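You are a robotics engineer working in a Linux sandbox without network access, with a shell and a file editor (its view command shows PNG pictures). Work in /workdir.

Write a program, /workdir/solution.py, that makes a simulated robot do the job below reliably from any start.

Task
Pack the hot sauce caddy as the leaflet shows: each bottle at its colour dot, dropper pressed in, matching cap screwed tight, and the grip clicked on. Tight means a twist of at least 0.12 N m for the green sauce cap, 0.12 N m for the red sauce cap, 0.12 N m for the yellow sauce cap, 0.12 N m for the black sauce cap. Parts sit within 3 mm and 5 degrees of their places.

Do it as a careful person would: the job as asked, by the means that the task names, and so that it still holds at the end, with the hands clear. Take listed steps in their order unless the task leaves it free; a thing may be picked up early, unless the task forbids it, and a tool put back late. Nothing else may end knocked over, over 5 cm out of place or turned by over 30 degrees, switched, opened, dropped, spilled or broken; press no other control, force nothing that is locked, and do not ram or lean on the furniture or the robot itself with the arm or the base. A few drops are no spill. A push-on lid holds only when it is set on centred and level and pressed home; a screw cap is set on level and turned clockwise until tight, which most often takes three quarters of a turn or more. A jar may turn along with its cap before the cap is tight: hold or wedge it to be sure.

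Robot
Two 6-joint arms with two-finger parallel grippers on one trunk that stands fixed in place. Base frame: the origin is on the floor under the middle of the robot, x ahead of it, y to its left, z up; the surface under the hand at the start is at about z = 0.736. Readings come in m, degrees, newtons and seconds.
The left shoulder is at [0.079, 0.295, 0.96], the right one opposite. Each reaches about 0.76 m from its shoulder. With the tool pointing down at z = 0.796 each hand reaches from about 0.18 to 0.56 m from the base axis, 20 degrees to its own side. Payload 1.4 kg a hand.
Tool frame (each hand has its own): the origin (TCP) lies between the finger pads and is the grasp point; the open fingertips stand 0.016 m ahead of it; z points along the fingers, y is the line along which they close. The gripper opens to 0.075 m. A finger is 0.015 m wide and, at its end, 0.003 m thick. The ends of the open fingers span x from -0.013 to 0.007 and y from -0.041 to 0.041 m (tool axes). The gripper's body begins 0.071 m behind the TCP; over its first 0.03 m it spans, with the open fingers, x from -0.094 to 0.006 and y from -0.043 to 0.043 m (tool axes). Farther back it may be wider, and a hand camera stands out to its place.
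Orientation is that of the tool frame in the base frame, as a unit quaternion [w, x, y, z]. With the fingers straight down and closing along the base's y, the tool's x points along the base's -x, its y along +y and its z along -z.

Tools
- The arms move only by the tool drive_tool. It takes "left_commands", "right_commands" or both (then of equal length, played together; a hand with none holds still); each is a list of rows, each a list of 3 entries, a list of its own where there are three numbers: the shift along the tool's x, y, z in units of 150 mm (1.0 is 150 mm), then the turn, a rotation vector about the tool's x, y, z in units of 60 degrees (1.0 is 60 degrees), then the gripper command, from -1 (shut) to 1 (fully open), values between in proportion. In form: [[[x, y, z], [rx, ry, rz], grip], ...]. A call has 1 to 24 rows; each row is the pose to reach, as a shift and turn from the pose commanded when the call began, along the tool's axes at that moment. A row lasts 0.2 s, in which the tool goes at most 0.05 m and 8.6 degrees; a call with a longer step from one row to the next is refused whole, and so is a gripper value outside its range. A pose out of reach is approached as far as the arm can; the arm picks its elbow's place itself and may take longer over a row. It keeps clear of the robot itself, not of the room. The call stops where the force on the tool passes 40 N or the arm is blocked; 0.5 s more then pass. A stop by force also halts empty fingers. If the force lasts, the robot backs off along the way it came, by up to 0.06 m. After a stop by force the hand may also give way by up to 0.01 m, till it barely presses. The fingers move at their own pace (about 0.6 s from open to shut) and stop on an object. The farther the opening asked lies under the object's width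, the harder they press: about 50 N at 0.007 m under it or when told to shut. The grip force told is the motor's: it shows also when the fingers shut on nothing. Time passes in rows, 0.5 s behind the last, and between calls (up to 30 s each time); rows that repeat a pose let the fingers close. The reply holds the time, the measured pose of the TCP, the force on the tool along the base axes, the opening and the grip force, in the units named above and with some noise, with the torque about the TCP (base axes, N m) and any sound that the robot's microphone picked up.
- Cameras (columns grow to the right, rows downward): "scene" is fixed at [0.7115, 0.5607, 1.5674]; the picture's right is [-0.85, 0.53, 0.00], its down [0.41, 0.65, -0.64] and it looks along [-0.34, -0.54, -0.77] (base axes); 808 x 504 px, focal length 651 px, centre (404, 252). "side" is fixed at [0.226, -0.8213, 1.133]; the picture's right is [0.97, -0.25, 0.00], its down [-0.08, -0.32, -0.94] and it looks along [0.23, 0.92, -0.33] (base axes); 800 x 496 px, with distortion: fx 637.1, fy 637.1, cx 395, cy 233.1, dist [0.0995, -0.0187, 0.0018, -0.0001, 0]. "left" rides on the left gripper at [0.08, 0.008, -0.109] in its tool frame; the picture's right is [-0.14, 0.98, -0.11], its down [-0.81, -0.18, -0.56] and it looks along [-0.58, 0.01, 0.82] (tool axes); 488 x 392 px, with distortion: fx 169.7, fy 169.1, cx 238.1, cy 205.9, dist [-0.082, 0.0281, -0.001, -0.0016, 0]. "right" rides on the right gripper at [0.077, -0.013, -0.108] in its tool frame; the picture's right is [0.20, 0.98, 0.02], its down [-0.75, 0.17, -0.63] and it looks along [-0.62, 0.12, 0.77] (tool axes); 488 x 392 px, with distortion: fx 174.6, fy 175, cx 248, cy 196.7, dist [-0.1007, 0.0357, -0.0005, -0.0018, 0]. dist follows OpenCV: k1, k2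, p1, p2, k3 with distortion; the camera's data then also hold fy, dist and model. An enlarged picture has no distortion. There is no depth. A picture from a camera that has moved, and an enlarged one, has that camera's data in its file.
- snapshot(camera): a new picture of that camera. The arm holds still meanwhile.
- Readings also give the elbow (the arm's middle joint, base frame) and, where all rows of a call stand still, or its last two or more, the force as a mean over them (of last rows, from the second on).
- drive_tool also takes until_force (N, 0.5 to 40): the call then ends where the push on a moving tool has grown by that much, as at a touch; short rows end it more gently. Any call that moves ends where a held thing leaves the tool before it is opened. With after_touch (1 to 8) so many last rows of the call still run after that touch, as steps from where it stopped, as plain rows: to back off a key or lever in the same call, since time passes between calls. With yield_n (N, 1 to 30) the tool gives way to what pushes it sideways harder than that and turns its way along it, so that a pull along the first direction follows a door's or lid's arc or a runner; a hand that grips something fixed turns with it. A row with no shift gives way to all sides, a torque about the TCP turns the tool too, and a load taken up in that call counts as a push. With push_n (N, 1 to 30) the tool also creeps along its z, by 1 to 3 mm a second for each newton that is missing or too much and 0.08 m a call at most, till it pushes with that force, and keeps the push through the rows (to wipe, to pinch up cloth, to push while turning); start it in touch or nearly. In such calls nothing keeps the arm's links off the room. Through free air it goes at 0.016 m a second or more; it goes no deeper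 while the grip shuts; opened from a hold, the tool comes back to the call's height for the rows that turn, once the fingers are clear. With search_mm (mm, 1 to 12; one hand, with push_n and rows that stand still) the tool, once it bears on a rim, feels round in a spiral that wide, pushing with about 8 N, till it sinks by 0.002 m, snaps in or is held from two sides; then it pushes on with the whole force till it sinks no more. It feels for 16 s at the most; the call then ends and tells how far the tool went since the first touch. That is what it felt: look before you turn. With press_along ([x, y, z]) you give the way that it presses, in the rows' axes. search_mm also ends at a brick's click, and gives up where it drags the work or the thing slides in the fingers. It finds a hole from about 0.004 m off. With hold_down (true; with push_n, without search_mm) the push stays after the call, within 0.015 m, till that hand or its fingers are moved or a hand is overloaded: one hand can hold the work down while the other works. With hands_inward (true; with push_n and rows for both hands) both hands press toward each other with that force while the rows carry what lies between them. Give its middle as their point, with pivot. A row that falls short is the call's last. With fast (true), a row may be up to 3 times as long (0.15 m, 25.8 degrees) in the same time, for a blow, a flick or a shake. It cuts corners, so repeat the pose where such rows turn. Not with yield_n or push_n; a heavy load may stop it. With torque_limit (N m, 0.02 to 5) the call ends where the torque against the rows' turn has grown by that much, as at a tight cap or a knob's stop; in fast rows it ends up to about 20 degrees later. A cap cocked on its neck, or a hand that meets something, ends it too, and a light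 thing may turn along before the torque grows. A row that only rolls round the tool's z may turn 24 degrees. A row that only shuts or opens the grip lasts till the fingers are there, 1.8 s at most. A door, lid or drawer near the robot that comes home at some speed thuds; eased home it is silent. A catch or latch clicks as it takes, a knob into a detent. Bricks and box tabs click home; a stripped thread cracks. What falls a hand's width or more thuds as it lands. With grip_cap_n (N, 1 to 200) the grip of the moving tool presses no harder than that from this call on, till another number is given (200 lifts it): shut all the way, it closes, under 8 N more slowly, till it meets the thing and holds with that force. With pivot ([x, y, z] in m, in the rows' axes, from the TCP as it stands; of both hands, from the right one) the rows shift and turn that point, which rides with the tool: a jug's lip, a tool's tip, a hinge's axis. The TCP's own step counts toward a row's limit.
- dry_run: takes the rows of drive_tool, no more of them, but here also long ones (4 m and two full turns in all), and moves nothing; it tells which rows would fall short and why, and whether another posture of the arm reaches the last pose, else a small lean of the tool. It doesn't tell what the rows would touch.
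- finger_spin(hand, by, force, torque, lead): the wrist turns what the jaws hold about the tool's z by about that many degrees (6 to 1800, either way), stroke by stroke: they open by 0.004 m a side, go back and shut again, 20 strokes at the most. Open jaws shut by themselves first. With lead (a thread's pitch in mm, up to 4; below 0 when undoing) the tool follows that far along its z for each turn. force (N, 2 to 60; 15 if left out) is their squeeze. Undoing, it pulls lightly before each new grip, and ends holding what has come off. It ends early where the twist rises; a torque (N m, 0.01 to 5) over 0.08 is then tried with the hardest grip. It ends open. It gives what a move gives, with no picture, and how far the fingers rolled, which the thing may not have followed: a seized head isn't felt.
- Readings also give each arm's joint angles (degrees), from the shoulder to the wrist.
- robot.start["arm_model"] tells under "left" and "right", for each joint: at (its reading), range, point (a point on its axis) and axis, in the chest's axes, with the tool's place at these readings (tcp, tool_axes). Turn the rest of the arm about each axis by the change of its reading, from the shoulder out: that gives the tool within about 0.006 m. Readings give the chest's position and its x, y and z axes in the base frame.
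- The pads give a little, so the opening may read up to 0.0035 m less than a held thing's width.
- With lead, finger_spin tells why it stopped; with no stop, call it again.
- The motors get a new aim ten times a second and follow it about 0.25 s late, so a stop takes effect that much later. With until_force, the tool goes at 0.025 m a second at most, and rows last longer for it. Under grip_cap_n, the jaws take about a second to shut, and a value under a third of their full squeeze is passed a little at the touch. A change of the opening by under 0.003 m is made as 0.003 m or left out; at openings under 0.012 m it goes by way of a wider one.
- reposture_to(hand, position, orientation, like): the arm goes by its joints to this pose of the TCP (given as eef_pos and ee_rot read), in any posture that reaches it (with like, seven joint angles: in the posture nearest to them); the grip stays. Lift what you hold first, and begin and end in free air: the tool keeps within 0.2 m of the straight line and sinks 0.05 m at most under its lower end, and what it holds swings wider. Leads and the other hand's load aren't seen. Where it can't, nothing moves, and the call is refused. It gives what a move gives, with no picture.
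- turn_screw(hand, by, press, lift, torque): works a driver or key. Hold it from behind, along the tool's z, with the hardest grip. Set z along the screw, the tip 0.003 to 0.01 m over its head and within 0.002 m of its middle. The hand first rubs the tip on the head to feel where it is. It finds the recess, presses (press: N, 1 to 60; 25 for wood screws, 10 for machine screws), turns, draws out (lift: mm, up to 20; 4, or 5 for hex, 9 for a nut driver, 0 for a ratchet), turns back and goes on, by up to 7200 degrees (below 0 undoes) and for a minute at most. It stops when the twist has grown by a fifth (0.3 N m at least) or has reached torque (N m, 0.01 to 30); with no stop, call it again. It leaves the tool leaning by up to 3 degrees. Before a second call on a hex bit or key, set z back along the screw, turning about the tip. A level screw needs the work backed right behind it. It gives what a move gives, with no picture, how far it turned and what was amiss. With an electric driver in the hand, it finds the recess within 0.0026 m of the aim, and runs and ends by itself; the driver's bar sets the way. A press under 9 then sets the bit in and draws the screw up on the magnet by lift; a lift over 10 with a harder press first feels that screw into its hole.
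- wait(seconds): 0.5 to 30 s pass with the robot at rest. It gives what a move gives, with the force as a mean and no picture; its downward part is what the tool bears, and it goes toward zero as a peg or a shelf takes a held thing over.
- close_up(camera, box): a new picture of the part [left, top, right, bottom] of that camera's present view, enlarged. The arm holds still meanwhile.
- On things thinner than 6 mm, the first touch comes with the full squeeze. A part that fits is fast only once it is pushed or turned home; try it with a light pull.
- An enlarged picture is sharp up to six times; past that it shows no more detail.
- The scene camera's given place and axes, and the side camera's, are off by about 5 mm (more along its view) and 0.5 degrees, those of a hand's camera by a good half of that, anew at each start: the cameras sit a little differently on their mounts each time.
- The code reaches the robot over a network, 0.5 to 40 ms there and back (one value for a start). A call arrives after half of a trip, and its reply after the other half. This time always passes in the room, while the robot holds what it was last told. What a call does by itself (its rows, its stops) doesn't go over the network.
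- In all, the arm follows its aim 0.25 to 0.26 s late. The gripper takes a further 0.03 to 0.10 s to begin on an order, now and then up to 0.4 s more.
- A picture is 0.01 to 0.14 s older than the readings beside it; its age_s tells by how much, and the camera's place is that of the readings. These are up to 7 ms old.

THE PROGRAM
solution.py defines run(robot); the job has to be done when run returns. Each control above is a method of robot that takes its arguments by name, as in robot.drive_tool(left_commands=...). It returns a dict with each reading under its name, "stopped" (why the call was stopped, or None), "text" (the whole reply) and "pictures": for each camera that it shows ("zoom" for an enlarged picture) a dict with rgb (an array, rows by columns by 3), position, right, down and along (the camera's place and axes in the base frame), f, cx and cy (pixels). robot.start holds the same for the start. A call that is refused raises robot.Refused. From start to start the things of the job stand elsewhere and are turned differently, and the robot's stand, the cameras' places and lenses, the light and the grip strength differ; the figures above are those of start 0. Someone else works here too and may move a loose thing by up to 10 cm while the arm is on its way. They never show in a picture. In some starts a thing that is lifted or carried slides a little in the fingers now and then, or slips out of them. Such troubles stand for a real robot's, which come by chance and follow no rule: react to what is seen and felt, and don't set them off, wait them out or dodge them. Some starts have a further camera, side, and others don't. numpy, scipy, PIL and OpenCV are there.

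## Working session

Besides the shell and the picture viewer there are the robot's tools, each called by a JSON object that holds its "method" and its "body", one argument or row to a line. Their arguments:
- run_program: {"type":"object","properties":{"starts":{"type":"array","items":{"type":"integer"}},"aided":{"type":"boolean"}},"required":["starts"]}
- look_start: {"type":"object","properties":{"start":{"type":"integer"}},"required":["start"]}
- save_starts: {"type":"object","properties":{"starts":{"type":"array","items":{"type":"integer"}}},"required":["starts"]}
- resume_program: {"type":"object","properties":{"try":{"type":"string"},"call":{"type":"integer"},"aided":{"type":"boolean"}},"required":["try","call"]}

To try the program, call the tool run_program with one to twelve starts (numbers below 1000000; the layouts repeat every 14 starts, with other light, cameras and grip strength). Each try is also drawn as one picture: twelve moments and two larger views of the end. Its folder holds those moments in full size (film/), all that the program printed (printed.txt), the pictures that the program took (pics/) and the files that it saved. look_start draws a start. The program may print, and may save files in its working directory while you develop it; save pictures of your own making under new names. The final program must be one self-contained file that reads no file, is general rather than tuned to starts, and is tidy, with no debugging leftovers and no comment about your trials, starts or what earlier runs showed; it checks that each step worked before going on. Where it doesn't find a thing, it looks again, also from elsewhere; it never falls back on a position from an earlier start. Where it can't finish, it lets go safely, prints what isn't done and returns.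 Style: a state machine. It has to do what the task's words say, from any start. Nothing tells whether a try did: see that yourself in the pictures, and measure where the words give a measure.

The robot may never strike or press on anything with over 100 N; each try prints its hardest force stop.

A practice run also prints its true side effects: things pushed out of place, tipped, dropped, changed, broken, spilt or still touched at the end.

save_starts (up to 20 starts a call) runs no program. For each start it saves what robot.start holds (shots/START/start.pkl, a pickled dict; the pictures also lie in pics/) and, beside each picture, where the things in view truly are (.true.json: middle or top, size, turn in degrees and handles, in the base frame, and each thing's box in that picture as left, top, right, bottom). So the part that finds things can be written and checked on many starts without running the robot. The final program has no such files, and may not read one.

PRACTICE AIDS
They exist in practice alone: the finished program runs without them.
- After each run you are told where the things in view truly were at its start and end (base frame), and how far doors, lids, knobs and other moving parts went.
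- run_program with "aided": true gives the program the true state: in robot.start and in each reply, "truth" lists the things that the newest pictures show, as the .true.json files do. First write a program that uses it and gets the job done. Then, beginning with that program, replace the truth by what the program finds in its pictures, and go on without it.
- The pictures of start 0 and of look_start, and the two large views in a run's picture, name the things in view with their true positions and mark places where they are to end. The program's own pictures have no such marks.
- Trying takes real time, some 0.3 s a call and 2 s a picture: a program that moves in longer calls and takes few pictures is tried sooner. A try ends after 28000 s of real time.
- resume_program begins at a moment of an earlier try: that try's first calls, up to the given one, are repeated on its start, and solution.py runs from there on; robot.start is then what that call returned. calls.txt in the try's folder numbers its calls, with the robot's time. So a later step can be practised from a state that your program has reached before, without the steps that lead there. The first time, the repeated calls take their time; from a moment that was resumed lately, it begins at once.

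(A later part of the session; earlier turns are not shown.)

```bash
cd /workdir && cat src/30_kit.py src/40_arm.py
```

```text
# ---------------------------------------------------------------- the kit (mm at its nominal size)

COLOURS = ("green", "red", "yellow", "black")
CELLS = ((-1, -1), (1, -1), (-1, 1), (1, 1))
FLOOR, RIM, DOT_X, DOT_Y = 7.0, 54.6, 30.5, 27.5
MOUTH, HEAD_TOP, BOARD_TOP = 138.0, 176.0, 10.0


def mirrored(half):
    return half + [(-x, z) for x, z in half[::-1]]


def caddy_shape():
    x, y, inner_x, inner_y, groove, half_slot = 66, 60, 58.1, 52.1, 3.9, 3.4
    shape = Shape(5).plate(mirrored([(x, 0), (x, RIM)]), 2 * y).solid(corners((-x, x), (-y, y), (0, FLOOR)))
    for u in (-1, 1):
        shape.solid(corners((u * x, u * (inner_x + groove)), (-y, y), (0, RIM)))
        shape.solid(corners((-x, x), (u * y, u * (inner_y + groove)), (0, RIM)))
    wall = [(inner_x + groove, 0), (inner_x + groove, half_slot), (inner_x, half_slot), (inner_x, inner_y),
            (half_slot, inner_y), (half_slot, inner_y + groove), (0, inner_y + groove)]
    for cell in CELLS:
        m = np.array([*cell, 1])
        shape.solid(m * corners((inner_x, x), (half_slot, y), (0, RIM)))
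        shape.solid(m * corners((half_slot, x), (inner_y, y), (0, RIM)))
        for z in (FLOOR, RIM):
            shape.line(*[m * (*p, z) for p in wall])
        for p in wall[2:5]:
            shape.line(m * (*p, FLOOR), m * (*p, RIM))
        shape.ring(11.9, m * (DOT_X, DOT_Y, FLOOR + 0.1))
        shape.ring(8.8, m * (34, y + 0.1, 35), rot(0, np.pi / 2))
    return shape


def low_divider_shape():
    faces = (-2.95, 2.95)
    shape = Shape(3).plate(mirrored([(55.3, 0), (55.3, 45.6), (3.7, 45.6), (3.7, 22)]), 5.9)
    for u in (-1, 1):
        shape.solid(corners((u * 55.3, u * 3.7), faces, (0, 45.6)))
    return shape.solid(corners((-55.3, 55.3), faces, (0, 22)))


def tall_divider_shape():
    faces = (-2.95, 2.95)
    outline = [(3.6, 23.8), (3.6, 0), (61.3, 0), (61.3, 49.7), (24.8, 150), (24.8, HEAD_TOP)]
    shape = Shape(4).plate(mirrored(outline), 5.9)
    for u in (-1, 1):
        shape.solid(corners((u * 61.3, u * 3.6), faces, (0, 49.7)))
    shape.solid([(x, y, z) for x, z in mirrored([(61.3, 23.8)] + outline[3:5]) for y in faces])
    return shape.solid(corners((-24.8, 24.8), faces, (49.7, HEAD_TOP)))


def grip_shape():
    return Shape(3).block(83.6, 21.6, 23.4)


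def bottle_shape():
    shape = Shape(3).lathe([(20.9, 0), (21.4, 5), (21.6, 18)]).lathe([(22.2, 18), (22.2, 58)])
    shape.lathe([(21.7, 58), (21.7, 73), (19.8, 84), (12.6, 104)]).lathe([(12.6, 104), (10.6, 114.3)])
    shape.lathe([(10.5, 118), (10.5, MOUTH)], outlined=False)
    return shape.rings((21.1, 0.9), (22.2, 18), (22.2, 24.3), (22.2, 51.7), (22.2, 58), (10.6, 114.3))


def cap_shape():
    profile = [(13.9, 0), (13.9, 27.8), (12.15, 29.9)]
    return Shape(1.5).lathe(profile).rings(*profile)


def dropper_shape():
    shape = Shape(1.2).lathe([(5.4, 0), (6.9, 2.5), (6.9, 5.8)]).lathe([(10.2, 5.8), (10.2, 8.8)])
    shape.lathe([(6.4, 8.8), (6.4, 16), (4.9, 17.5)])
    return shape.rings((10.2, 5.8), (10.2, 8.8), (6.4, 16), (1.4, 17.5))


def board_shape():
    return Shape(8).block(268, 218, BOARD_TOP)


def parts_board_shape():
    shape = Shape(6).block(268, 208, BOARD_TOP)
    for x in (24, 40, 92, 108):
        shape.block(7.6, 86, 15.5, (x, BOARD_TOP))
    for y in (-75, -25, 25, 75):
        for radius in (7.2, 11):
            shape.ring(radius, (-101, y, BOARD_TOP + 8))
        shape.solid(np.vstack([10.8 * circle(12) + (-101, y, BOARD_TOP + z) for z in (0, 8)]))
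    return shape


def leaflet_shape():
    sheet = [(0, -208, 0), (0, 208, 0), (152, 208, 264), (152, -208, 264)]
    return Shape(12, scaled=False).line(*sheet, sheet[0]).solid(np.vstack([sheet, np.add(sheet, (8, 0, 0))]))


# ---------------------------------------------------------------- the hand (mm, tool axes)

def finger_shape(u):
    """One finger, from its inner face outward."""
    m = np.array([1, u, 1])
    tip, middle = corners((7, -6), (0, 3), (16,)), corners((7.5, -33), (0, 7), (-12,))
    root = corners((9, -62), (0, 20), (-40,))
    shape = Shape(2, scaled=False).solid(m * np.vstack([tip, middle])).solid(m * np.vstack([middle, root]))
    return shape.solid(m * corners((9, -93), (0, 26), (-39, -68)))


def fingers_outline(gap):
    """The edges of the fingers that their own camera sees against the room."""
    shape = Shape(2, scaled=False).solid(corners((8, -94), (-45, 45), (-62, -90)))
    for edge in ([(7.1, 2, 11.2), (7.6, 6.35, -14.9), (9.5, 18.9, -47.7)],
                 [(4, 0.2, 15.6), (-6.05, -0.2, 14.15), (-29.1, 0.4, -12.3)]):
        for u in (-1, 1):
            shape.line(*[(x, u * (y + gap / 2), z) for x, y, z in edge])
    return shape


def palm_shape():
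    shape = Shape(3, scaled=False).solid(corners((7, -94), (-44, 44), (-64, -89)))
    shape.solid(np.vstack([30 * circle(12) + (-44, 0, z) for z in (-85, -215)]))
    return shape.solid(corners((-65, -90), (-16, 16), (-85, -116)))


def wrist_shape():
    """The motors behind the hand, which don't roll with it; about the axis of the roll."""
    shape = Shape(3, scaled=False).solid(corners((-32, 32), (-34, 34), (-205, -275)))
    return shape.solid(np.vstack([33 * circle(12)[:, ::-1] + (x, 0, z) for x in (-25, -88) for z in (-177, -187)]))


def camera_shape(mount):
    """The hand camera on its stalk."""
    box = corners((-13, 13), (-13, 13), (-4, -28)) @ mount[:3, :3].T + mount[:3, 3] / MM
    section = corners((0,), (-8, 8), (-8, 8))
    stalk = np.vstack([section + box.mean(0), section + (-40, 0, box.mean(0)[2])])
    return Shape(3, scaled=False).solid(box).solid(stalk)


# ---------------------------------------------------------------- how each kind of part rests and is held

DOWN = np.diag([-1.0, 1.0, -1.0])
PAD = np.array([0.5, 0, 10]) * MM
FINGERTIP = np.array([(7.1, 0, 11.2), (4, 0, 15.6), (0, 0, 16), (-6, 0, 14.2)])
SLANTS = np.array([-30, -20, -10, 0, 10, 20, 30, 38, 45, 52]) * DEG


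class Grasp:
    """The fingertips' place on a part (mm), the tool's slant about the closing axis, and the width held."""

    def __init__(self, point, slant, width, turn=0.0, cost=0.0):
        self.point, self.slant, self.width = np.array(point) * MM, slant, width * MM
        self.R, self.cost = rot(2, turn) @ DOWN @ rot(1, -slant), cost

    def tool(self, scale):
        return pose(self.R, self.point * scale - self.R @ PAD)


def from_above(x, y, lowest, width, turn=0.0, cost=0.0, slants=SLANTS):
    """Grasps whose fingertips reach down to a given height on the part."""
    return [Grasp((x, y, lowest + ((FINGERTIP - PAD / MM) @ [np.sin(s), 0, np.cos(s)]).max()), s, width, turn,
                  cost + 1.2 * (s - 0.15) ** 2) for s in slants]


def from_aside(z, width, depth, turn=0.0, cost=2.0):
    """Grasps across a part's axis, for one that doesn't stand upright."""
    return [Grasp(rot(2, turn) @ [depth * np.sin(s), 0, z], s, width, turn, cost)
            for s in np.arange(-180, 180, 10) * DEG]


def lying(tilt, axis=1):
    return rot(axis, tilt * DEG)


class Kind:
    """A shape with its symmetric turns about z, and the ways it can be held and can rest.

    It is searched for in steps of its grain; its core is some points inside it that show its tint.
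    """

    def __init__(self, name, shape, turns, grain, tint, core, weight=0.0, grasps=(), rests=()):
        self.name, self.shape, self.weight, self.grasps = name, shape, weight, grasps
        self.grain, self.tint, self.core = grain * MM, tint, corners(*core) * MM
        self.round, self.turns = turns > 2, pose(rot(2, np.arange(turns) * 2 * np.pi / turns))
        self.cloud, self.height = shape.cloud(max(12 * MM, shape.radius / 9)), shape.vertices[:, 2].max()
        self.rests, self.small = [np.eye(3), *rests], shape.radius < 0.03

    def resting(self, R, scale):
        """The pose, turned by R, whose middle is over the origin and whose lowest point is level with it."""
        p = -R @ self.shape.centre
        p[2] = -(self.shape.vertices @ R[2]).min()
        return pose(R, p * scale)


CADDY = Kind("caddy", caddy_shape(), 2, 8, "dark wood", ((-45, 0, 45), (-40, 0, 40), (25,)), 2.6,
             [g for x in (-40, -20, 20, 40) for g in from_above(x, 56, 24, 7.9, 0, abs(x) / 100)
              + from_above(x, -56, 24, 7.9, 0, abs(x) / 100)
              + from_above(62, x * 0.85, 24, 7.9, np.pi / 2, abs(x) / 100)
              + from_above(-62, x * 0.85, 24, 7.9, np.pi / 2, abs(x) / 100)])
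LOW_DIVIDER = Kind("low divider", low_divider_shape(), 2, 4.5, "pale wood", ((-40, -20, 20, 40), (0,), (33,)), 0.2,
                   [g for x in (-44, -30, -17, 17, 30, 44) for g in from_above(x, 0, 23, 5.9, 0, abs(abs(x) - 17) / 40)],
                   [lying(90, 0)])
TALL_DIVIDER = Kind("tall divider", tall_divider_shape(), 2, 5.5, "pale wood", ((-15, 15), (0,), (60, 150)), 0.7,
                    from_above(0, 0, 140, 5.9) + from_above(0, 0, 152, 49.6, np.pi / 2, 0.6)
                    + from_aside(163, 49.6, -4, np.pi / 2), [lying(90, 0)])
GRIP = Kind("grip", grip_shape(), 2, 5, "dark wood", ((-33, -11, 11, 33), (-5, 5), (14,)), 0.3,
            from_above(0, 0, 5, 21.6) + from_aside(12, 21.6, 0), [lying(90, 0)])
BOTTLE = Kind("bottle", bottle_shape(), 24, 5.5, None, ((-7, 7), (-7, 7), (78, 98)), 2.2,
              from_above(0, 0, 118, 22.4, slants=np.r_[SLANTS, 60 * DEG, 68 * DEG]) + from_aside(66, 42.7, 6),
              [lying(91)])
NECK_GRASPS = [Grasp((2 * np.sign(s), 0, 109), s * DEG, 23.2) for s in (-84, -76, -68, -60, -52, 76, 84)]
CAP_GRASPS = from_above(0, 0, 15, 27.8, slants=np.array([0, 7, 14, 21, 28, 36, 44]) * DEG)
CAP = Kind("cap", cap_shape(), 24, 3.5, None, ((-7, 7), (-7, 7), (8, 23)), 0.05,
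           from_above(0, 0, 12, 27.8) + from_aside(17, 27.8, 1), [lying(90), lying(180)])
DROPPER = Kind("dropper", dropper_shape(), 24, 2.5, "white", ((-4, 4), (-4, 4), (8, 14)), 0.02,
               from_above(0, 0, 8.6, 12.8) + from_aside(7.3, 20.4, -1), [lying(50), lying(122), lying(180)])
BOARD = Kind("board", board_shape(), 2, 10, "pale wood", ((-110, 0, 110), (-85, 85), (9,)))
PARTS_BOARD = Kind("parts board", parts_board_shape(), 1, 10, "pale wood", ((-120, 0, 120), (-90, 90), (9,)))
LEAFLET = Kind("leaflet", leaflet_shape(), 1, 16, "white", ((0,), (-200, -100, 0, 100, 200), (0,)))
LEAFLET.core = np.vstack([LEAFLET.core + share * np.array([0.152, 0, 0.264]) for share in (0.05, 0.35, 0.85)])
GROUNDED = (CADDY, BOARD, PARTS_BOARD, LEAFLET)


class Part(Body):
    """A thing on the table, in a hand or in its place."""

    def __init__(self, kind, frame, colour=None):
        super().__init__(kind.shape, frame)
        self.kind, self.colour, self.found = kind, colour, False

    def __str__(self):
        return f"{self.colour} {self.kind.name}" if self.colour else self.kind.name


# ---------------------------------------------------------------- arms

WIDEST = 0.075


class Trouble(Exception):
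    """A step went wrong and has to be taken up afresh."""


class Arm:
    """One arm: its kinematics, the errors of its readings, and how it is driven.

    The arm is also the frame of its tool. Its errors are six joint offsets, a shift, the sag of
    four joints under gravity, and six small joint errors that fade as the arm moves on.
    """

    LOW = np.array([-147, -87, 17, -87.7, 3, -117.5]) * DEG
    HIGH = np.array([172, 117, 174, 87.7, 177, 117.5]) * DEG
    SPARE = np.array([1, 2, 12, 1.2, 1.5, 1.5]) * DEG
    STIFFNESS = np.array([80, 80, 80, 11, 10, 10])
    FRICTION = np.array([0.37, 1.12, 0.84, 0.62, 0.5, 0.5]) * DEG
    BACKLASH = np.array([0.135, 0.04, 0.01, 0.03, 0.07, 0.05]) * DEG
    JITTER = np.array([0.05, 0.05, 0.05, 0.08, 0.1, 0.08]) * DEG
    SCATTER = np.array([0.11, 0.16, 0.22, 0.17, 0.11, 0.11]) * DEG
    HAND = np.array([0.044, 0, 0.1662])

    def __init__(self, station, side):
        self.station, self.side, self.estimator = station, side, station.estimator
        self.sign = -1 if side == "left" else 1
        self.base = np.array([0.06, -0.3 * self.sign, 0.96])
        self.slots = self.estimator.add(self, 19)
        self.errors = np.r_[np.zeros(9), np.array([1, 0.5, 3.3, 10]) * DEG, np.zeros(6)]
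        self.estimator.reset(self.slots, np.r_[np.array([0.5, 0.6, 0.5, 2.8, 1.8, 1.8]) * DEG, [5 * MM] * 3,
                                               np.array([0.6, 1, 2.5, 15]) * DEG, self.JITTER])
        home = self.joints_for(pose(DOWN, (0.33, -0.18 * self.sign, 0.9)))
        self.slide = -self.jacobian(home)[:3] @ self.bending(home) * (np.arange(19) < 13)
        self.slide[:, 6:9] = np.eye(3)

        start = station.robot.start
        mount = inv(self.pose_in(start)) @ camera_pose(start["pictures"][side])
        self.mount = Frame(self.estimator, self, mount, spread(3.2, 4.5, 0.3, 0.3))
        self.fingers = [Body(finger_shape(u), self) for u in (-1, 1)]
        self.palm, self.stalk, self.wrist = (Body(s, self) for s in (palm_shape(), camera_shape(mount), wrist_shape()))
        fine, coarse = (self.fingers[1].shape.cloud(spacing * MM) for spacing in (5, 13))
        self.finger_points = np.vstack([fine[fine[:, 2] > -0.02], coarse[coarse[:, 2] <= -0.02]])
        self.palm_points = np.vstack([body.shape.cloud(18 * MM) for body in (self.palm, self.stalk)])
        self.wrist_points = self.wrist.shape.cloud(24 * MM)

        self.held, self.opening, self.lost_aim = None, WIDEST, True
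        self.push, self.sense, self.extra = np.zeros(6), np.zeros(6), np.zeros((2, 6))
        self.aim = self.q = self.joints_for(self.pose_in(start))
        self.read(start)

    # kinematics as the motors read them

    def forward(self, q):
        R = rot(2, self.sign * q[..., 0])
        p = self.base + R @ [0.02, 0, 0]
        for joint, link in ((1, [0, 0, 0.264]), (2, [-0.06, 0, 0.245]), (3, [0, 0, 0.074])):
            R = R @ rot(1, q[..., joint])
            p = p + R @ link
        R = R @ rot(0, self.sign * (q[..., 4] - np.pi / 2)) @ rot(2, self.sign * q[..., 5])
        return pose(R, p + R @ self.HAND)

    def joints_for(self, T):
        wrist = T[..., :3, 3] - T[..., :3, :3] @ self.HAND - self.base
        turn = heading(wrist)
        M = rot(2, -turn) @ T[..., :3, :3]
        pitch = np.arctan2(M[..., 0, 2], M[..., 2, 2]) % (2 * np.pi)
        out, up = norm(wrist[..., :2]) - 0.02 - 0.074 * np.sin(pitch), wrist[..., 2] - 0.074 * np.cos(pitch)
        upper, fore = 0.264, np.hypot(0.06, 0.245)
        bend = np.arccos(np.clip((out ** 2 + up ** 2 - upper ** 2 - fore ** 2) / (2 * upper * fore), -1, 1))
        shoulder = np.arctan2(out, up) - np.arctan2(fore * np.sin(bend), upper + fore * np.cos(bend))
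        elbow = bend + np.arctan2(0.06, 0.245)
        yaw, roll = -np.arcsin(np.clip(M[..., 1, 2], -1, 1)), np.arctan2(M[..., 1, 0], M[..., 1, 1])
        return np.stack([self.sign * turn, shoulder, elbow, pitch - shoulder - elbow,
                         self.sign * yaw + np.pi / 2, self.sign * roll], -1)

    def spine(self, q):
        """Points along the arm, from the shoulder to the fingers."""
        upper = rot(2, self.sign * q[..., 0]) @ rot(1, q[..., 1]) @ [0, 0, 0.27]
        hand = np.moveaxis(apply(self.forward(q), [-self.HAND * [1, 1, 1.5], -0.3 * self.HAND]), -2, 0)
        joints = [self.base + 0 * upper, self.base + upper, *hand]
        return np.concatenate([np.linspace(a, b, 5, axis=-2)[..., 1:, :] for a, b in zip(joints, joints[1:])], -2)

    def jacobian(self, q):
        T, moved = self.forward(q), self.forward(q + 1e-6 * np.eye(6))
        return np.hstack([moved[:, :3, 3] - T[:3, 3], to_rotvec(moved[:, :3, :3] @ T[:3, :3].T)]).T / 1e-6

    def levers(self, q, middle=(-0.04, 0, -0.14)):
        """The lever about each joint of the hand's weight, or of another that rides on the tool."""
        heights = self.forward(q[..., None, :] + 1e-6 * np.eye(7, 6))[..., 2, :] @ [*middle, 1]
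        return (heights[..., 6:] - heights[..., :6]) / 1e-6

    def slack(self, q):
        """How far the joints are from their nearest limit."""
        return (np.minimum(q - self.LOW, self.HIGH - q) - self.SPARE).min(-1)

    @staticmethod
    def sweep(a, b):
        """About how far the hand's farthest point travels between two sets of joints."""
        step = b - a
        return norm(np.r_[step * [0.45, 0.3, 0.25, 0.05, 0.2, 0.12], 0.2 * step[1:4].sum()])

    # the true pose

    def bending(self, q):
        return np.hstack([np.eye(6), np.zeros((6, 3)), np.diag(self.levers(q))[:, 1:5], np.eye(6)])

    def world(self):
        errors = self.errors + self.estimator.x[self.slots]
        if not np.array_equal(errors, self._errors):
            T = self.forward(self.q + self.bent @ errors - self.BACKLASH * self.sense)
            self._errors, self._world = errors, shifted(T, self.slide @ errors)
        return self._world

    def twist(self):
        M = np.zeros((6, len(self.estimator.x)))
        M[:, self.slots] = self._twist
        return M

    def absorb(self):
        self.errors = self.errors + self.estimator.x[self.slots]

    def offsets(self, q):
        """True joint angles less their readings."""
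        return self.errors[:6] + self.errors[13:] + self.levers(q) * np.pad(self.errors[9:13], 1)

    def rough_solve(self, T):
        """The joint readings that put the tool truly at each pose, but for the backlash."""
        q = self.joints_for(shifted(T, -self.slide @ self.errors))
        return q - self.offsets(q)

    def solve(self, T):
        q = self.rough_solve(T)
        step = q + self.BACKLASH * self.sense - self.q
        return q + self.BACKLASH * np.where(np.abs(step) > 0.02 * DEG, np.sign(step), self.sense)

    def predict(self, q):
        """About where the tool truly is at joint readings."""
        return shifted(self.forward(q + self.offsets(q)), self.slide @ self.errors)

    def hides(self, points, eye, grow):
        """Whether the upper arm or the forearm lies between each point and the eye."""
        links = self._links - eye
        along = unit(points - eye) @ links.T
        aside = np.sum(links ** 2, 1) - along ** 2
        return ((aside < (0.042 + grow) ** 2) & (along > 0) & (along < norm(points - eye)[:, None])).any(1)

    def exerting(self, q, force, at):
        """The lead of the joints' aim that exerts a force at a point."""
        return self.jacobian(q).T @ np.r_[force, np.cross(at - self.predict(q)[:3, 3], force)] / self.STIFFNESS

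    def unrolled(self, q):
        """The wrist's frame in the tool's axes."""
        return pose(rot(2, -self.sign * q[..., 5]), -self.HAND * [1, 0, 0])

    def hand_at(self, q, opening):
        """The bodies of the hand as they would stand at joint readings."""
        table = self.station.table
        tool = inv(table.world()) @ self.predict(q)
        offsets = [pose(p=(0, -opening / 2, 0)), pose(p=(0, opening / 2, 0)), np.eye(4), np.eye(4), self.unrolled(q)]
        return [Body(body.shape, table, tool @ offset)
                for body, offset in zip([*self.fingers, self.palm, self.stalk, self.wrist], offsets)]

    def hand_cloud(self, q, opening):
        """Points on the hand at joint readings."""
        finger, tool = self.finger_points + [0, opening / 2, 0], self.predict(q)
        return np.concatenate([apply(tool, np.vstack([finger, finger * [1, -1, 1], self.palm_points])),
                               apply(tool @ self.unrolled(q), self.wrist_points)], -2)

    def cloud(self, q):
        """Points on the hand as it is now, and on what it holds, at joint readings."""
        if not self.held:
            return self.hand_cloud(q, max(self.opening, self.gap))
        load = apply(self.predict(q) @ inv(self.world()) @ self.held.sized, self.held.kind.cloud)
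        return np.concatenate([self.hand_cloud(q, self.gap), load], -2)

    # readings and commands

    def pose_in(self, reply):
        R = Rotation.from_quat(np.roll(reply[self.side + "_ee_rot"], -1)).as_matrix()
        return pose(R, reply[self.side + "_eef_pos"])

    def read(self, reply):
        q, T = np.delete(reply[self.side + "_joint angles"], 2) * DEG, self.pose_in(reply)
        F = shifted(self.forward(q), reply["chest position"] - self.base * UP)
        weights = np.repeat([1 / 1.4e-4, 1 / 0.002], 3)
        J = self.jacobian(q)
        miss = np.r_[T[:3, 3] - F[:3, 3], to_rotvec(T[:3, :3] @ F[:3, :3].T)]
        q += np.linalg.solve(J.T * weights ** 2 @ J + np.eye(6) / (0.1 * DEG) ** 2, J.T @ (weights ** 2 * miss))
        keep = np.exp(-np.abs(q - self.q).sum() / (60 * DEG))
        self.errors[13:] *= keep
        self.estimator.fade(slice(self.slots.start + 13, self.slots.stop), keep, self.JITTER)
        self.sense = np.clip(self.sense + (q - self.q) / self.BACKLASH, -1, 1)
        self.q, self.bent, self._errors, self._links = q, self.bending(q), None, self.spine(q)[:8]
        J[:3] += cross_matrix(T[:3, 3]) @ J[3:]
        self._twist = J @ self.bent + np.pad(self.slide, ((0, 3), (0, 0)))
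        self.gap = reply[self.side + "_finger_gap"]
        self.torque = np.array(reply[self.side + "_ft_torque"])
        self.force = np.array(reply.get(self.side + "_mean force") or reply[self.side + "_force"])
        self.wrist.offset = self.unrolled(q)
        for u, finger in zip((-1, 1), self.fingers):
            finger.offset = pose(p=(0, u * (self.gap + MM) / 2, 0))

    def send(self, aims, **options):
        """Plays rows of joint aims."""
        aims = np.clip(aims, self.LOW, self.HIGH)
        grip = float(np.clip(2 * self.opening / WIDEST - 1, -1, 1))
        rows = []
        for a, b in zip([self.aim, *aims], aims):
            step = inv(self.forward(a)) @ self.forward(b)
            count = int(max(norm(step[:3, 3]) / 0.045, norm(to_rotvec(step[:3, :3])) / (7.7 * DEG))) + 1
            rows += list(np.linspace(a, b, count + 1)[1:])
        for first in range(0, len(rows), 24):
            chunk = np.array(rows[first:first + 24])
            commands = [[(T[:3, 3] / 0.15).tolist(), (to_rotvec(T[:3, :3]) / (60 * DEG)).tolist(), grip]
                        for T in inv(self.forward(self.aim)) @ self.forward(chunk)]
            reply = self.station.call("drive_tool", **{self.side + "_commands": commands}, **options)
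            self.aim = chunk[-1]
            if reply["stopped"]:
                self.aim, self.lost_aim = self.q, True
                raise Trouble(f"the {self.side} arm was stopped: {reply['stopped']}")

    def regain_aim(self):
        """After a stop the commanded pose is unknown; an absolute move makes it known again."""
        self.aim = np.clip(self.q, self.LOW + DEG, self.HIGH - DEG)
        T = self.forward(self.aim)
        self.station.call("reposture_to", hand=self.side, position=T[:3, 3].tolist(),
                          orientation=np.roll(Rotation.from_matrix(T[:3, :3]).as_quat(), 1).tolist(),
                          like=np.insert(self.aim / DEG, 2, 0).tolist())
        self.lost_aim = False

    def lead(self, q, sense):
        """How far the aim has to lie ahead of joints that slide in the given sense, or stand."""
        width = self.FRICTION.copy()
        width[1] *= np.clip(self.levers(q)[1] / 0.35, 0.5, 1.6)
        lead = sense * width + (self.extra[0] * (1 - sense) + self.extra[1] * (1 + sense)) / 2
        if self.held:
            middle = apply(self.held.frame.T, [self.held.shape.centre * self.held.scale])[0]
            lead -= self.held.kind.weight * self.held.scale ** 3 * self.levers(q, middle) / self.STIFFNESS
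        return lead

    def follow(self, path, push=np.zeros(6), shy=0.0, rest=2, free=False):
        """Takes the joints along a path, leading each by its friction; push is a further lead that presses.

        After a move through free air, the leads are corrected by where the joints have stopped.
        """
        aims, start, anchor, sense = [], self.q, self.q, np.zeros(6)
        for q, ahead in zip(path, [*path[1:], path[-1]]):
            moving = np.abs(ahead - anchor) > 0.02 * DEG
            sense, anchor = np.where(moving, np.sign(ahead - anchor), sense), np.where(moving, ahead, anchor)
            aims.append(q + self.lead(q, sense) - shy * sense * self.SCATTER)
        pushes = np.linspace(self.push, push, len(aims) + 1)[1:] if np.ndim(push) == 1 else np.array(push)
        self.push = pushes[-1]
        self.send([*(aims + pushes), *[aims[-1] + self.push] * rest])
        if free:
            miss = np.clip(self.aim - self.q - self.lead(self.q, sense), -3 * self.SCATTER, 3 * self.SCATTER)
            stuck = np.abs(self.q - start) < 0.03 * DEG
            miss[stuck] = (sense * np.maximum(sense * miss, 1.2 * self.SCATTER))[stuck]
            self.extra = np.clip(self.extra + 0.4 * miss * [sense < 0, sense > 0], -0.9 * DEG, 0.9 * DEG)

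    def settle(self, T, tolerance, points=0.02 * circle(4), lenient=UP * 0.5, tries=12):
        """Moves as few joints as will do until points that ride on the tool are where pose T puts them.

        The longer the vector lenient, the less a miss along it counts. Gives the miss that is left.
        """
        weights = np.eye(3) - np.outer(lenient, lenient)
        for attempt in range(tries + 1):
            here = apply(self.world(), points)
            miss = (apply(T, points) - here) @ weights
            worst = norm(miss).max()
            trail = [*trail, worst / MM] if attempt else [worst / MM]  # DEV
            if worst < tolerance or attempt == tries:
                debug("  settle", np.array(trail)) if attempt else 0  # DEV
                return worst
            if worst > 3 * MM:
                self.follow(np.linspace(self.q, self.solve(T), 4)[1:], rest=1, free=True)
                continue
            J = self.jacobian(self.q).T[:, None]
            A = ((J[..., :3] + np.cross(J[..., 3:], here - self.world()[:3, 3])) @ weights).reshape(6, -1).T
            options = [(np.inf, (0,) * 6)]
            for used in list(itertools.product((0, 1), repeat=6))[1:]:
                B = A * used
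                step = np.linalg.solve(B.T @ B + 0.03 ** 2 * np.eye(6), B.T @ miss.ravel())
                if self.slack(self.q + step) > min(self.slack(self.q), -0.3 * DEG) - 1e-6:
                    left = np.sum((B @ step - miss.ravel()) ** 2) + 0.1 * np.sum((B * self.SCATTER) ** 2)
                    options.append((left, tuple(step)))
            step = np.array(min(options)[1])
            step += self.BACKLASH * (np.sign(step) - self.sense) * (step != 0)
            self.follow([self.q + step], shy=0.4, rest=1, free=True)
```

```bash
cd /workdir && cat src/50_station.py src/55_search.py
```

```text
# ---------------------------------------------------------------- the robot and what it knows of the table

GOOD_FIT = 0.64


class Station:
    """The arms, the cameras and the estimate of where everything is."""

    def __init__(self, robot):
        self.robot, self.estimator = robot, Estimator()
        self.arms = [Arm(self, side) for side in ("left", "right")]
        self.cameras = {arm.side: Camera(robot, arm.side, arm.mount) for arm in self.arms}
        for name, picture in robot.start["pictures"].items():
            if name not in self.cameras:
                frame = Frame(self.estimator, None, camera_pose(picture), spread(7, 7, 0.5, 0.5))
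                self.cameras[name] = Camera(robot, name, frame)
        self.table = Frame(self.estimator, None, pose(p=(0, 0, 0.738)), spread(0, 9, 0, 0))
        self.parts = []
        self.caddy, self.low, self.tall, self.grip = map(self.add, (CADDY, LOW_DIVIDER, TALL_DIVIDER, GRIP))
        self.boards = [self.add(PARTS_BOARD), self.add(BOARD)]
        self.bottles = {colour: self.add(BOTTLE, colour) for colour in COLOURS}
        self.caps = {colour: self.add(CAP, colour) for colour in COLOURS}
        self.droppers = [self.add(DROPPER) for _ in COLOURS]
        self.leaflet = self.add(LEAFLET)

    def add(self, kind, colour=None):
        self.parts.append(Part(kind, Frame(self.estimator, self.table), colour))
        return self.parts[-1]

    @property
    def scale(self):
        return self.estimator.scale

    @property
    def level(self):
        return self.table.world()[2, 3]

    def call(self, control, **arguments):
        reply = getattr(self.robot, control)(**arguments)
        for arm in self.arms:
            arm.read(reply)
        return reply

    def partner(self, arm):
        return self.arms[arm is self.arms[0]]

    def fixed_cameras(self):
        return [camera for camera in self.cameras.values() if not camera.frame.parent]

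    def workspace(self, step):
        """A grid on the part of the table that the hands can reach."""
        return corners(np.arange(0.23, 0.75 + step / 2, step), np.arange(-0.58, 0.65 + step / 2, step), (self.level,))

    def known(self):
        return [part for part in self.parts if part.found]

    def blockers(self):
        return self.known() + [body for arm in self.arms for body in (*arm.fingers, arm.palm, arm.wrist, arm)]

    def attach(self, part, parent, sigma, T=None):
        """From now on the part moves with a parent frame."""
        part.frame.place(parent, inv(parent.world()) @ (part.pose if T is None else T), sigma)

    def fit(self, body, views, coarse, blockers):
        """Pulls the estimate being tried to the edges in the views; gives their traces."""
        stages = [(2 * coarse + 3, (1.5 * coarse + 1, coarse + 0.5))] if coarse else []
        for reach, widths in stages + [(4, (1.8, 1.3, 1.3))]:
            traces = [t for t in (Trace(view, body, blockers) for view in views) if len(t.ids) >= 16]
            for trace in traces:
                trace.search(reach)
            for width in widths if traces else ():
                self.estimator.solve(*map(sum, zip(*(trace.equations(width) for trace in traces))))
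        return traces

    def match(self, body, view, blockers):
        """The merit of the best fit of a body in one view, and the state that it leads to."""
        estimator, best = self.estimator, (0, None)
        trace = Trace(view, body, blockers)
        for guess, coarse in [(estimator.kept, 1)] + trace.guesses() if len(trace.ids) >= 16 else ():
            estimator.x = guess
            for fitted in self.fit(body, [view], coarse, blockers):
                merit = fitted.merit - 0.003 * estimator.surprise
                if merit > best[0]:
                    best = merit, estimator.outcome()
        estimator.x = estimator.kept
        return best

    def consensus(self, body, views, blockers):
        """The worth of a body's best fit to several views together, the views that agree, and the estimate."""
        traces = [t for t in (Trace(view, body, blockers) for view in views) if len(t.ids) >= 24 and t.share > 0.22]
        views = [t.view for t in sorted(traces, key=lambda t: -t.share)]
        estimator, start, best = self.estimator, self.estimator.state(), (0, [], None)
        for lead in range(len(views)):
            merits, agreeing = [], []
            for view in views[lead:] + views[:lead]:
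                merit, state = self.match(body, view, blockers)
                merits.append(merit)
                if merit >= GOOD_FIT:
                    estimator.restore(state)
                    agreeing.append(view)
                elif not agreeing:
                    break
            worth = np.maximum(np.subtract(merits, 0.5), 0).sum()
            if agreeing and worth > best[0]:
                best = worth, agreeing, estimator.x
            estimator.restore(start)
            if min(merits) > GOOD_FIT + 0.1:
                break
        return best

    def locate(self, body, views, least=1, others=(), blockers=None):
        """Fits a body to the views that bear it out, if there are enough, and tells how many do.

        Unless it fits very well, other poses are tried for it too, and taken if they fit clearly better.
        """
        blockers, estimator, frame = self.blockers() if blockers is None else blockers, self.estimator, body.frame
        worth, agreeing, x = self.consensus(body, views, blockers)
        if len(others) and (len(agreeing) < 2 or worth < 0.39 * len(agreeing)):
            kept, worth = frame.T, 1.12 * worth
            for T in others:
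                frame.T = inv(frame.parent.world()) @ T
                rival = self.consensus(body, views, blockers)
                if rival[0] > worth:
                    debug("  rival %.2f > %.2f" % (rival[0], worth))  # DEV
                    kept, (worth, agreeing, x) = frame.T, rival
            frame.T = kept
        first = [t for t in (Trace(view, body, blockers) for view in views) if len(t.ids) >= 24 and t.share > 0.22]  # DEV
        traces = []
        if len(agreeing) >= least:
            estimator.x = x
            traces = self.fit(body, agreeing, 0, blockers)
        debug_fit(self, body, first, traces)  # DEV
        estimator.restore(estimator.outcome() if traces else estimator.state())
        estimator.commit()
        return len(traces)

    def hidden(self, points, eye, body=None):
        """Whether something that is known, other than a body, lies between each point and the eye."""
        return np.any([other.hides(points, eye, 0) for other in self.blockers() if other is not body], 0)

    def colours(self, points, views, body=None):
        """The colours that the views show at the points."""
        found = [np.zeros((0, 3))]
        for view in views:
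            pixels = view.project(points)[0]
            x, y = pixels[view.inside(pixels) & ~self.hidden(points, view.eye, body)].round().astype(int).T
            found.append(view.rgb[y, x])
        return np.vstack(found)

    def doubt(self, body, camera):
        """The standard deviation of a body's place as a camera would see it."""
        M = body.frame.twist() - camera.frame.twist()
        M = M[:3] - cross_matrix(body.centre) @ M[3:]
        M = cross_matrix(unit(body.centre - camera.frame.world()[:3, 3])) @ M
        return np.sqrt(np.linalg.eigvalsh(M @ self.estimator.P @ M.T)[-1])

    def photograph(self, body, taken, cameras=None):
        """Close views of a body from every camera that can see it; views already taken are used again."""
        outline = apply(body.sized, body.shape.vertices)
        points = apply(body.sized, body.kind.cloud[::len(body.kind.cloud) // 40 + 1])
        views = []
        for camera in cameras or self.cameras.values():
            eye, pad = camera.frame.world()[:3, 3], 3 * self.doubt(body, camera) + 6 * MM
            box = camera.box_around(outline, pad)
            if box is None or self.hidden(points, eye, body).mean() > 0.85:
                continue
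            wanted = camera.f * camera.size[0] / (box[2] - box[0])
            fitting = [view for view in taken if view.frame is camera.frame and view.f > 0.7 * wanted
                       and view.inside(view.project(outline)[0], pad * view.f / norm(body.centre - eye)).all()]
            views.append(fitting[0] if fitting else camera.shoot(box))
        taken += views
        return views

    def look(self, *bodies):
        """Locates bodies near where they are thought to be; tells for each how many cameras saw it."""
        taken = []
        return [self.locate(body, self.photograph(body, taken)) for body in bodies]

    def calibrate_mount(self, arm):
        """Finds where a hand's camera truly sits from how it sees the fingers."""
        camera = self.cameras[arm.side]
        outline = Body(fingers_outline(arm.gap / MM), arm)
        view = camera.shoot(camera.box_around(apply(outline.pose, outline.shape.points), 0.012))
        return self.locate(outline, [view], blockers=())


# ---------------------------------------------------------------- searching

class Search:
    """Looks for things all over the table, in one wide view from each camera. The arms hold still meanwhile."""

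    def __init__(self, station):
        self.station, self.refuted = station, []
        points = np.vstack([station.workspace(0.04) + height * UP for height in (0, 0.16)])
        self.views = [view for view in (camera.panorama(points) for camera in station.cameras.values()) if view]

    def score(self, part, poses, shifts, grain, views, outline=True):
        """How much the views look like the part at each sized pose under each shift."""
        kind, total, middles = part.kind, 0, apply(poses, [part.shape.centre])[:, 0]
        for view in views:
            shrink = max(1, round(0.45 * grain * view.f / np.median(norm(middles - view.eye))))
            tints = view.tinted(shrink, part.colour or kind.tint)
            score = view.sample(tints, shrink, apply(poses, kind.core), 0, shifts)
            if outline:
                toward = unit(np.einsum("ij,ijk->ik", view.eye - middles, poses[:, :3, :3]))
                angles = np.round(np.array([heading(toward), np.arcsin(toward[:, 2])]).T / (10 * DEG)).astype(int)
                points, tangents = np.swapaxes([part.shape.sketch(*a) for a in angles.tolist()], 0, 1)
                points, ahead = apply(poses, points), apply(poses, points + MM * tangents)
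                across = heading(view.project(ahead)[0] - view.project(points)[0]) / np.pi + 0.5
                layers = np.round(across * view.BINS) % view.BINS
                edges = view.sample(view.ridges(shrink), shrink, points, layers, shifts)
                score = np.sqrt(np.clip(score, 0.02, 0.5) * 2) * (edges + 0.03)
            total = total + score
        return total / (len(views) + 0.5)

    @staticmethod
    def variants(part, rests):
        """The sized poses in which a part can rest over the origin, at every yaw that looks different."""
        kind, scale, poses = part.kind, part.scale, []
        for R in rests:
            T = kind.resting(R, scale) * [scale, scale, scale, 1]
            span = 2 * np.pi / (len(kind.turns) if abs(R[2, 2]) > 0.99 else 1)
            reach = norm(apply(T, kind.shape.vertices)[:, :2]).max()
            poses += list(pose(rot(2, np.linspace(0, span, int(0.7 * span * reach / kind.grain) + 1, False))) @ T)
        return np.array([T for T in poses if kind is not LEAFLET or T[0, 0] > 0.5])

    def best(self, part, poses, shifts, grain, views, count=1):
        """The best scores among shifted poses, with the poses; none of them close to a better one."""
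        scores, found = self.score(part, poses, shifts, grain, views), []
        poses, scores = shifted(poses, shifts[scores.argmax(1)]), scores.max(1)
        middles = apply(poses, [part.shape.centre])[:, 0]
        while len(found) < count and scores.max() > -np.inf:
            k = scores.argmax()
            found.append((scores[k], poses[k]))
            scores[norm(middles - middles[k]) < 3 * grain + 0.005] = -np.inf
        return found

    def refine(self, part, T, views):
        """The best score near a sized pose, and the best pose; for a small part, one for each way it can rest."""
        kind, middle, steps = part.kind, apply(T, [part.shape.centre]), np.arange(-2, 3)
        if kind.small:
            views = [view for view in views if view.inside(view.project(middle)[0])[0]
                     and not self.station.hidden(middle, view.eye)[0]] or views
            shifts = corners(2 * steps, 2 * steps, np.arange(6) * 2.5) * MM + [*middle[0, :2], self.station.level]
            scores, poses = zip(*(self.best(part, shifted(self.variants(part, [R]), shifts[0]), shifts - shifts[0],
                                            kind.grain, views)[0] for R in kind.rests))
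            return max(scores[0], 0.9 * max(scores)), poses
        for grain in kind.grain * np.array((0.6,) if kind.grasps else (1, 0.7, 0.45, 0.25)):
            moves = steps * grain / 2
            yaws = np.add.outer(moves[1:4] / part.radius, (0, np.pi) if kind.round else 0).ravel()
            sizes = 1 + corners(moves, moves, (0,)) / 0.12 if kind is BOARD else np.ones((1, 3))
            poses = pose(rot(2, yaws), middle)[:, None] @ shifted(T, -middle) @ pose(sizes[:, None] * np.eye(3))
            shifts = corners(moves, moves, moves[1:4] if kind.grasps else (0,))
            score, T = self.best(part, poses.reshape(-1, 4, 4), shifts, grain, views)[0]
        return score, [T]

    def candidates(self, part, rests, views):
        """Likely scores and sized poses of a part that rests on the table or on a board."""
        kind, station = part.kind, self.station
        tiles, steps = station.workspace(8 * kind.grain), (np.arange(8) - 3.5) * kind.grain
        shifts = corners(steps, steps, (0,) if kind in GROUNDED else (0, BOARD_TOP * MM * station.scale))
        variants = self.variants(part, rests)
        specks = pose(np.eye(3) * 0.01, tiles + apply(variants[0], kind.core).mean(0) * UP)
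        tints = self.score(part, specks, shifts, kind.grain, views, outline=False).max(1)
        poses = shifted(variants, tiles[tints >= 0.15 * tints.max(), None]).reshape(-1, 4, 4)
        rough = [T for _, T in self.best(part, poses, shifts, kind.grain, views, 40) if self.vacant(part, T)]
        return [self.refine(part, T, views) for T in rough[:24 if kind.grasps else 5]]

    def vacant(self, part, T):
        """Whether a part at a sized pose would stay out of the things that are known."""
        points = apply(T, np.vstack([part.kind.core, [part.shape.centre]]))
        return all(other.shape.distance(apply(inv(other.sized), points)).min() > 0 for other in self.station.known()
                   if other.kind.grasps or part.kind in GROUNDED)

    def confirm(self, part, poses):
        """Whether close views bear out a part at one of some sized poses; if so, it is located there."""
        station, sizes = self.station, norm(poses[0][:3, :3].T)
        T, *others = np.array(poses) / [*sizes, 1]
        sigma = spread(3, 3, 0.15 / part.radius, 0.2 / part.radius)
        if part.kind in GROUNDED:
            T[2, 3], sigma = station.level, spread(3, 0, 0, 2) if station.known() else spread(20, 0, 0, 5)
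        station.attach(part, station.table, sigma, T)
        if not part.kind.grasps:
            part.offset = np.diag([*sizes / part.scale, 1])
            return True
        colours = station.colours(apply(part.sized, part.kind.core), self.views)
        if part.colour and max(COLOURS, key=lambda colour: likeness(colours, colour).sum()) != part.colour:
            return False
        views = station.photograph(part, [])
        clear = sum(Trace(view, part, station.blockers()).share > 0.55 for view in views)
        return station.locate(part, views, min(clear // 2, 1 + part.kind.small) + 1, others) > 0

    def find(self, part):
        """Finds a part wherever it stands or lies. Until something is known, the cameras don't agree closely."""
        groups = [self.views] if self.station.known() else [[view] for view in self.views]
        upright, *others = part.kind.rests
        for rests in [[upright]] + [others] * (len(others) > 0 and not part.kind.small):
            found = [candidate for views in groups for candidate in self.candidates(part, rests, views)]
            found = [(score, poses) for score, poses in found if score > 0.1 and not any(
                kind is part.kind and norm(place - poses[0][:3, 3]) < 0.01 for kind, place in self.refuted)]
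            for score, poses in sorted(found, key=lambda candidate: -candidate[0])[:3]:
                debug("candidate", part, "%.2f" % score, poses[0][:3, 3] / MM)  # DEV
                part.found = self.confirm(part, poses)
                if part.found:
                    return
                if not part.colour:
                    self.refuted.append((part.kind, poses[0][:3, 3]))
```

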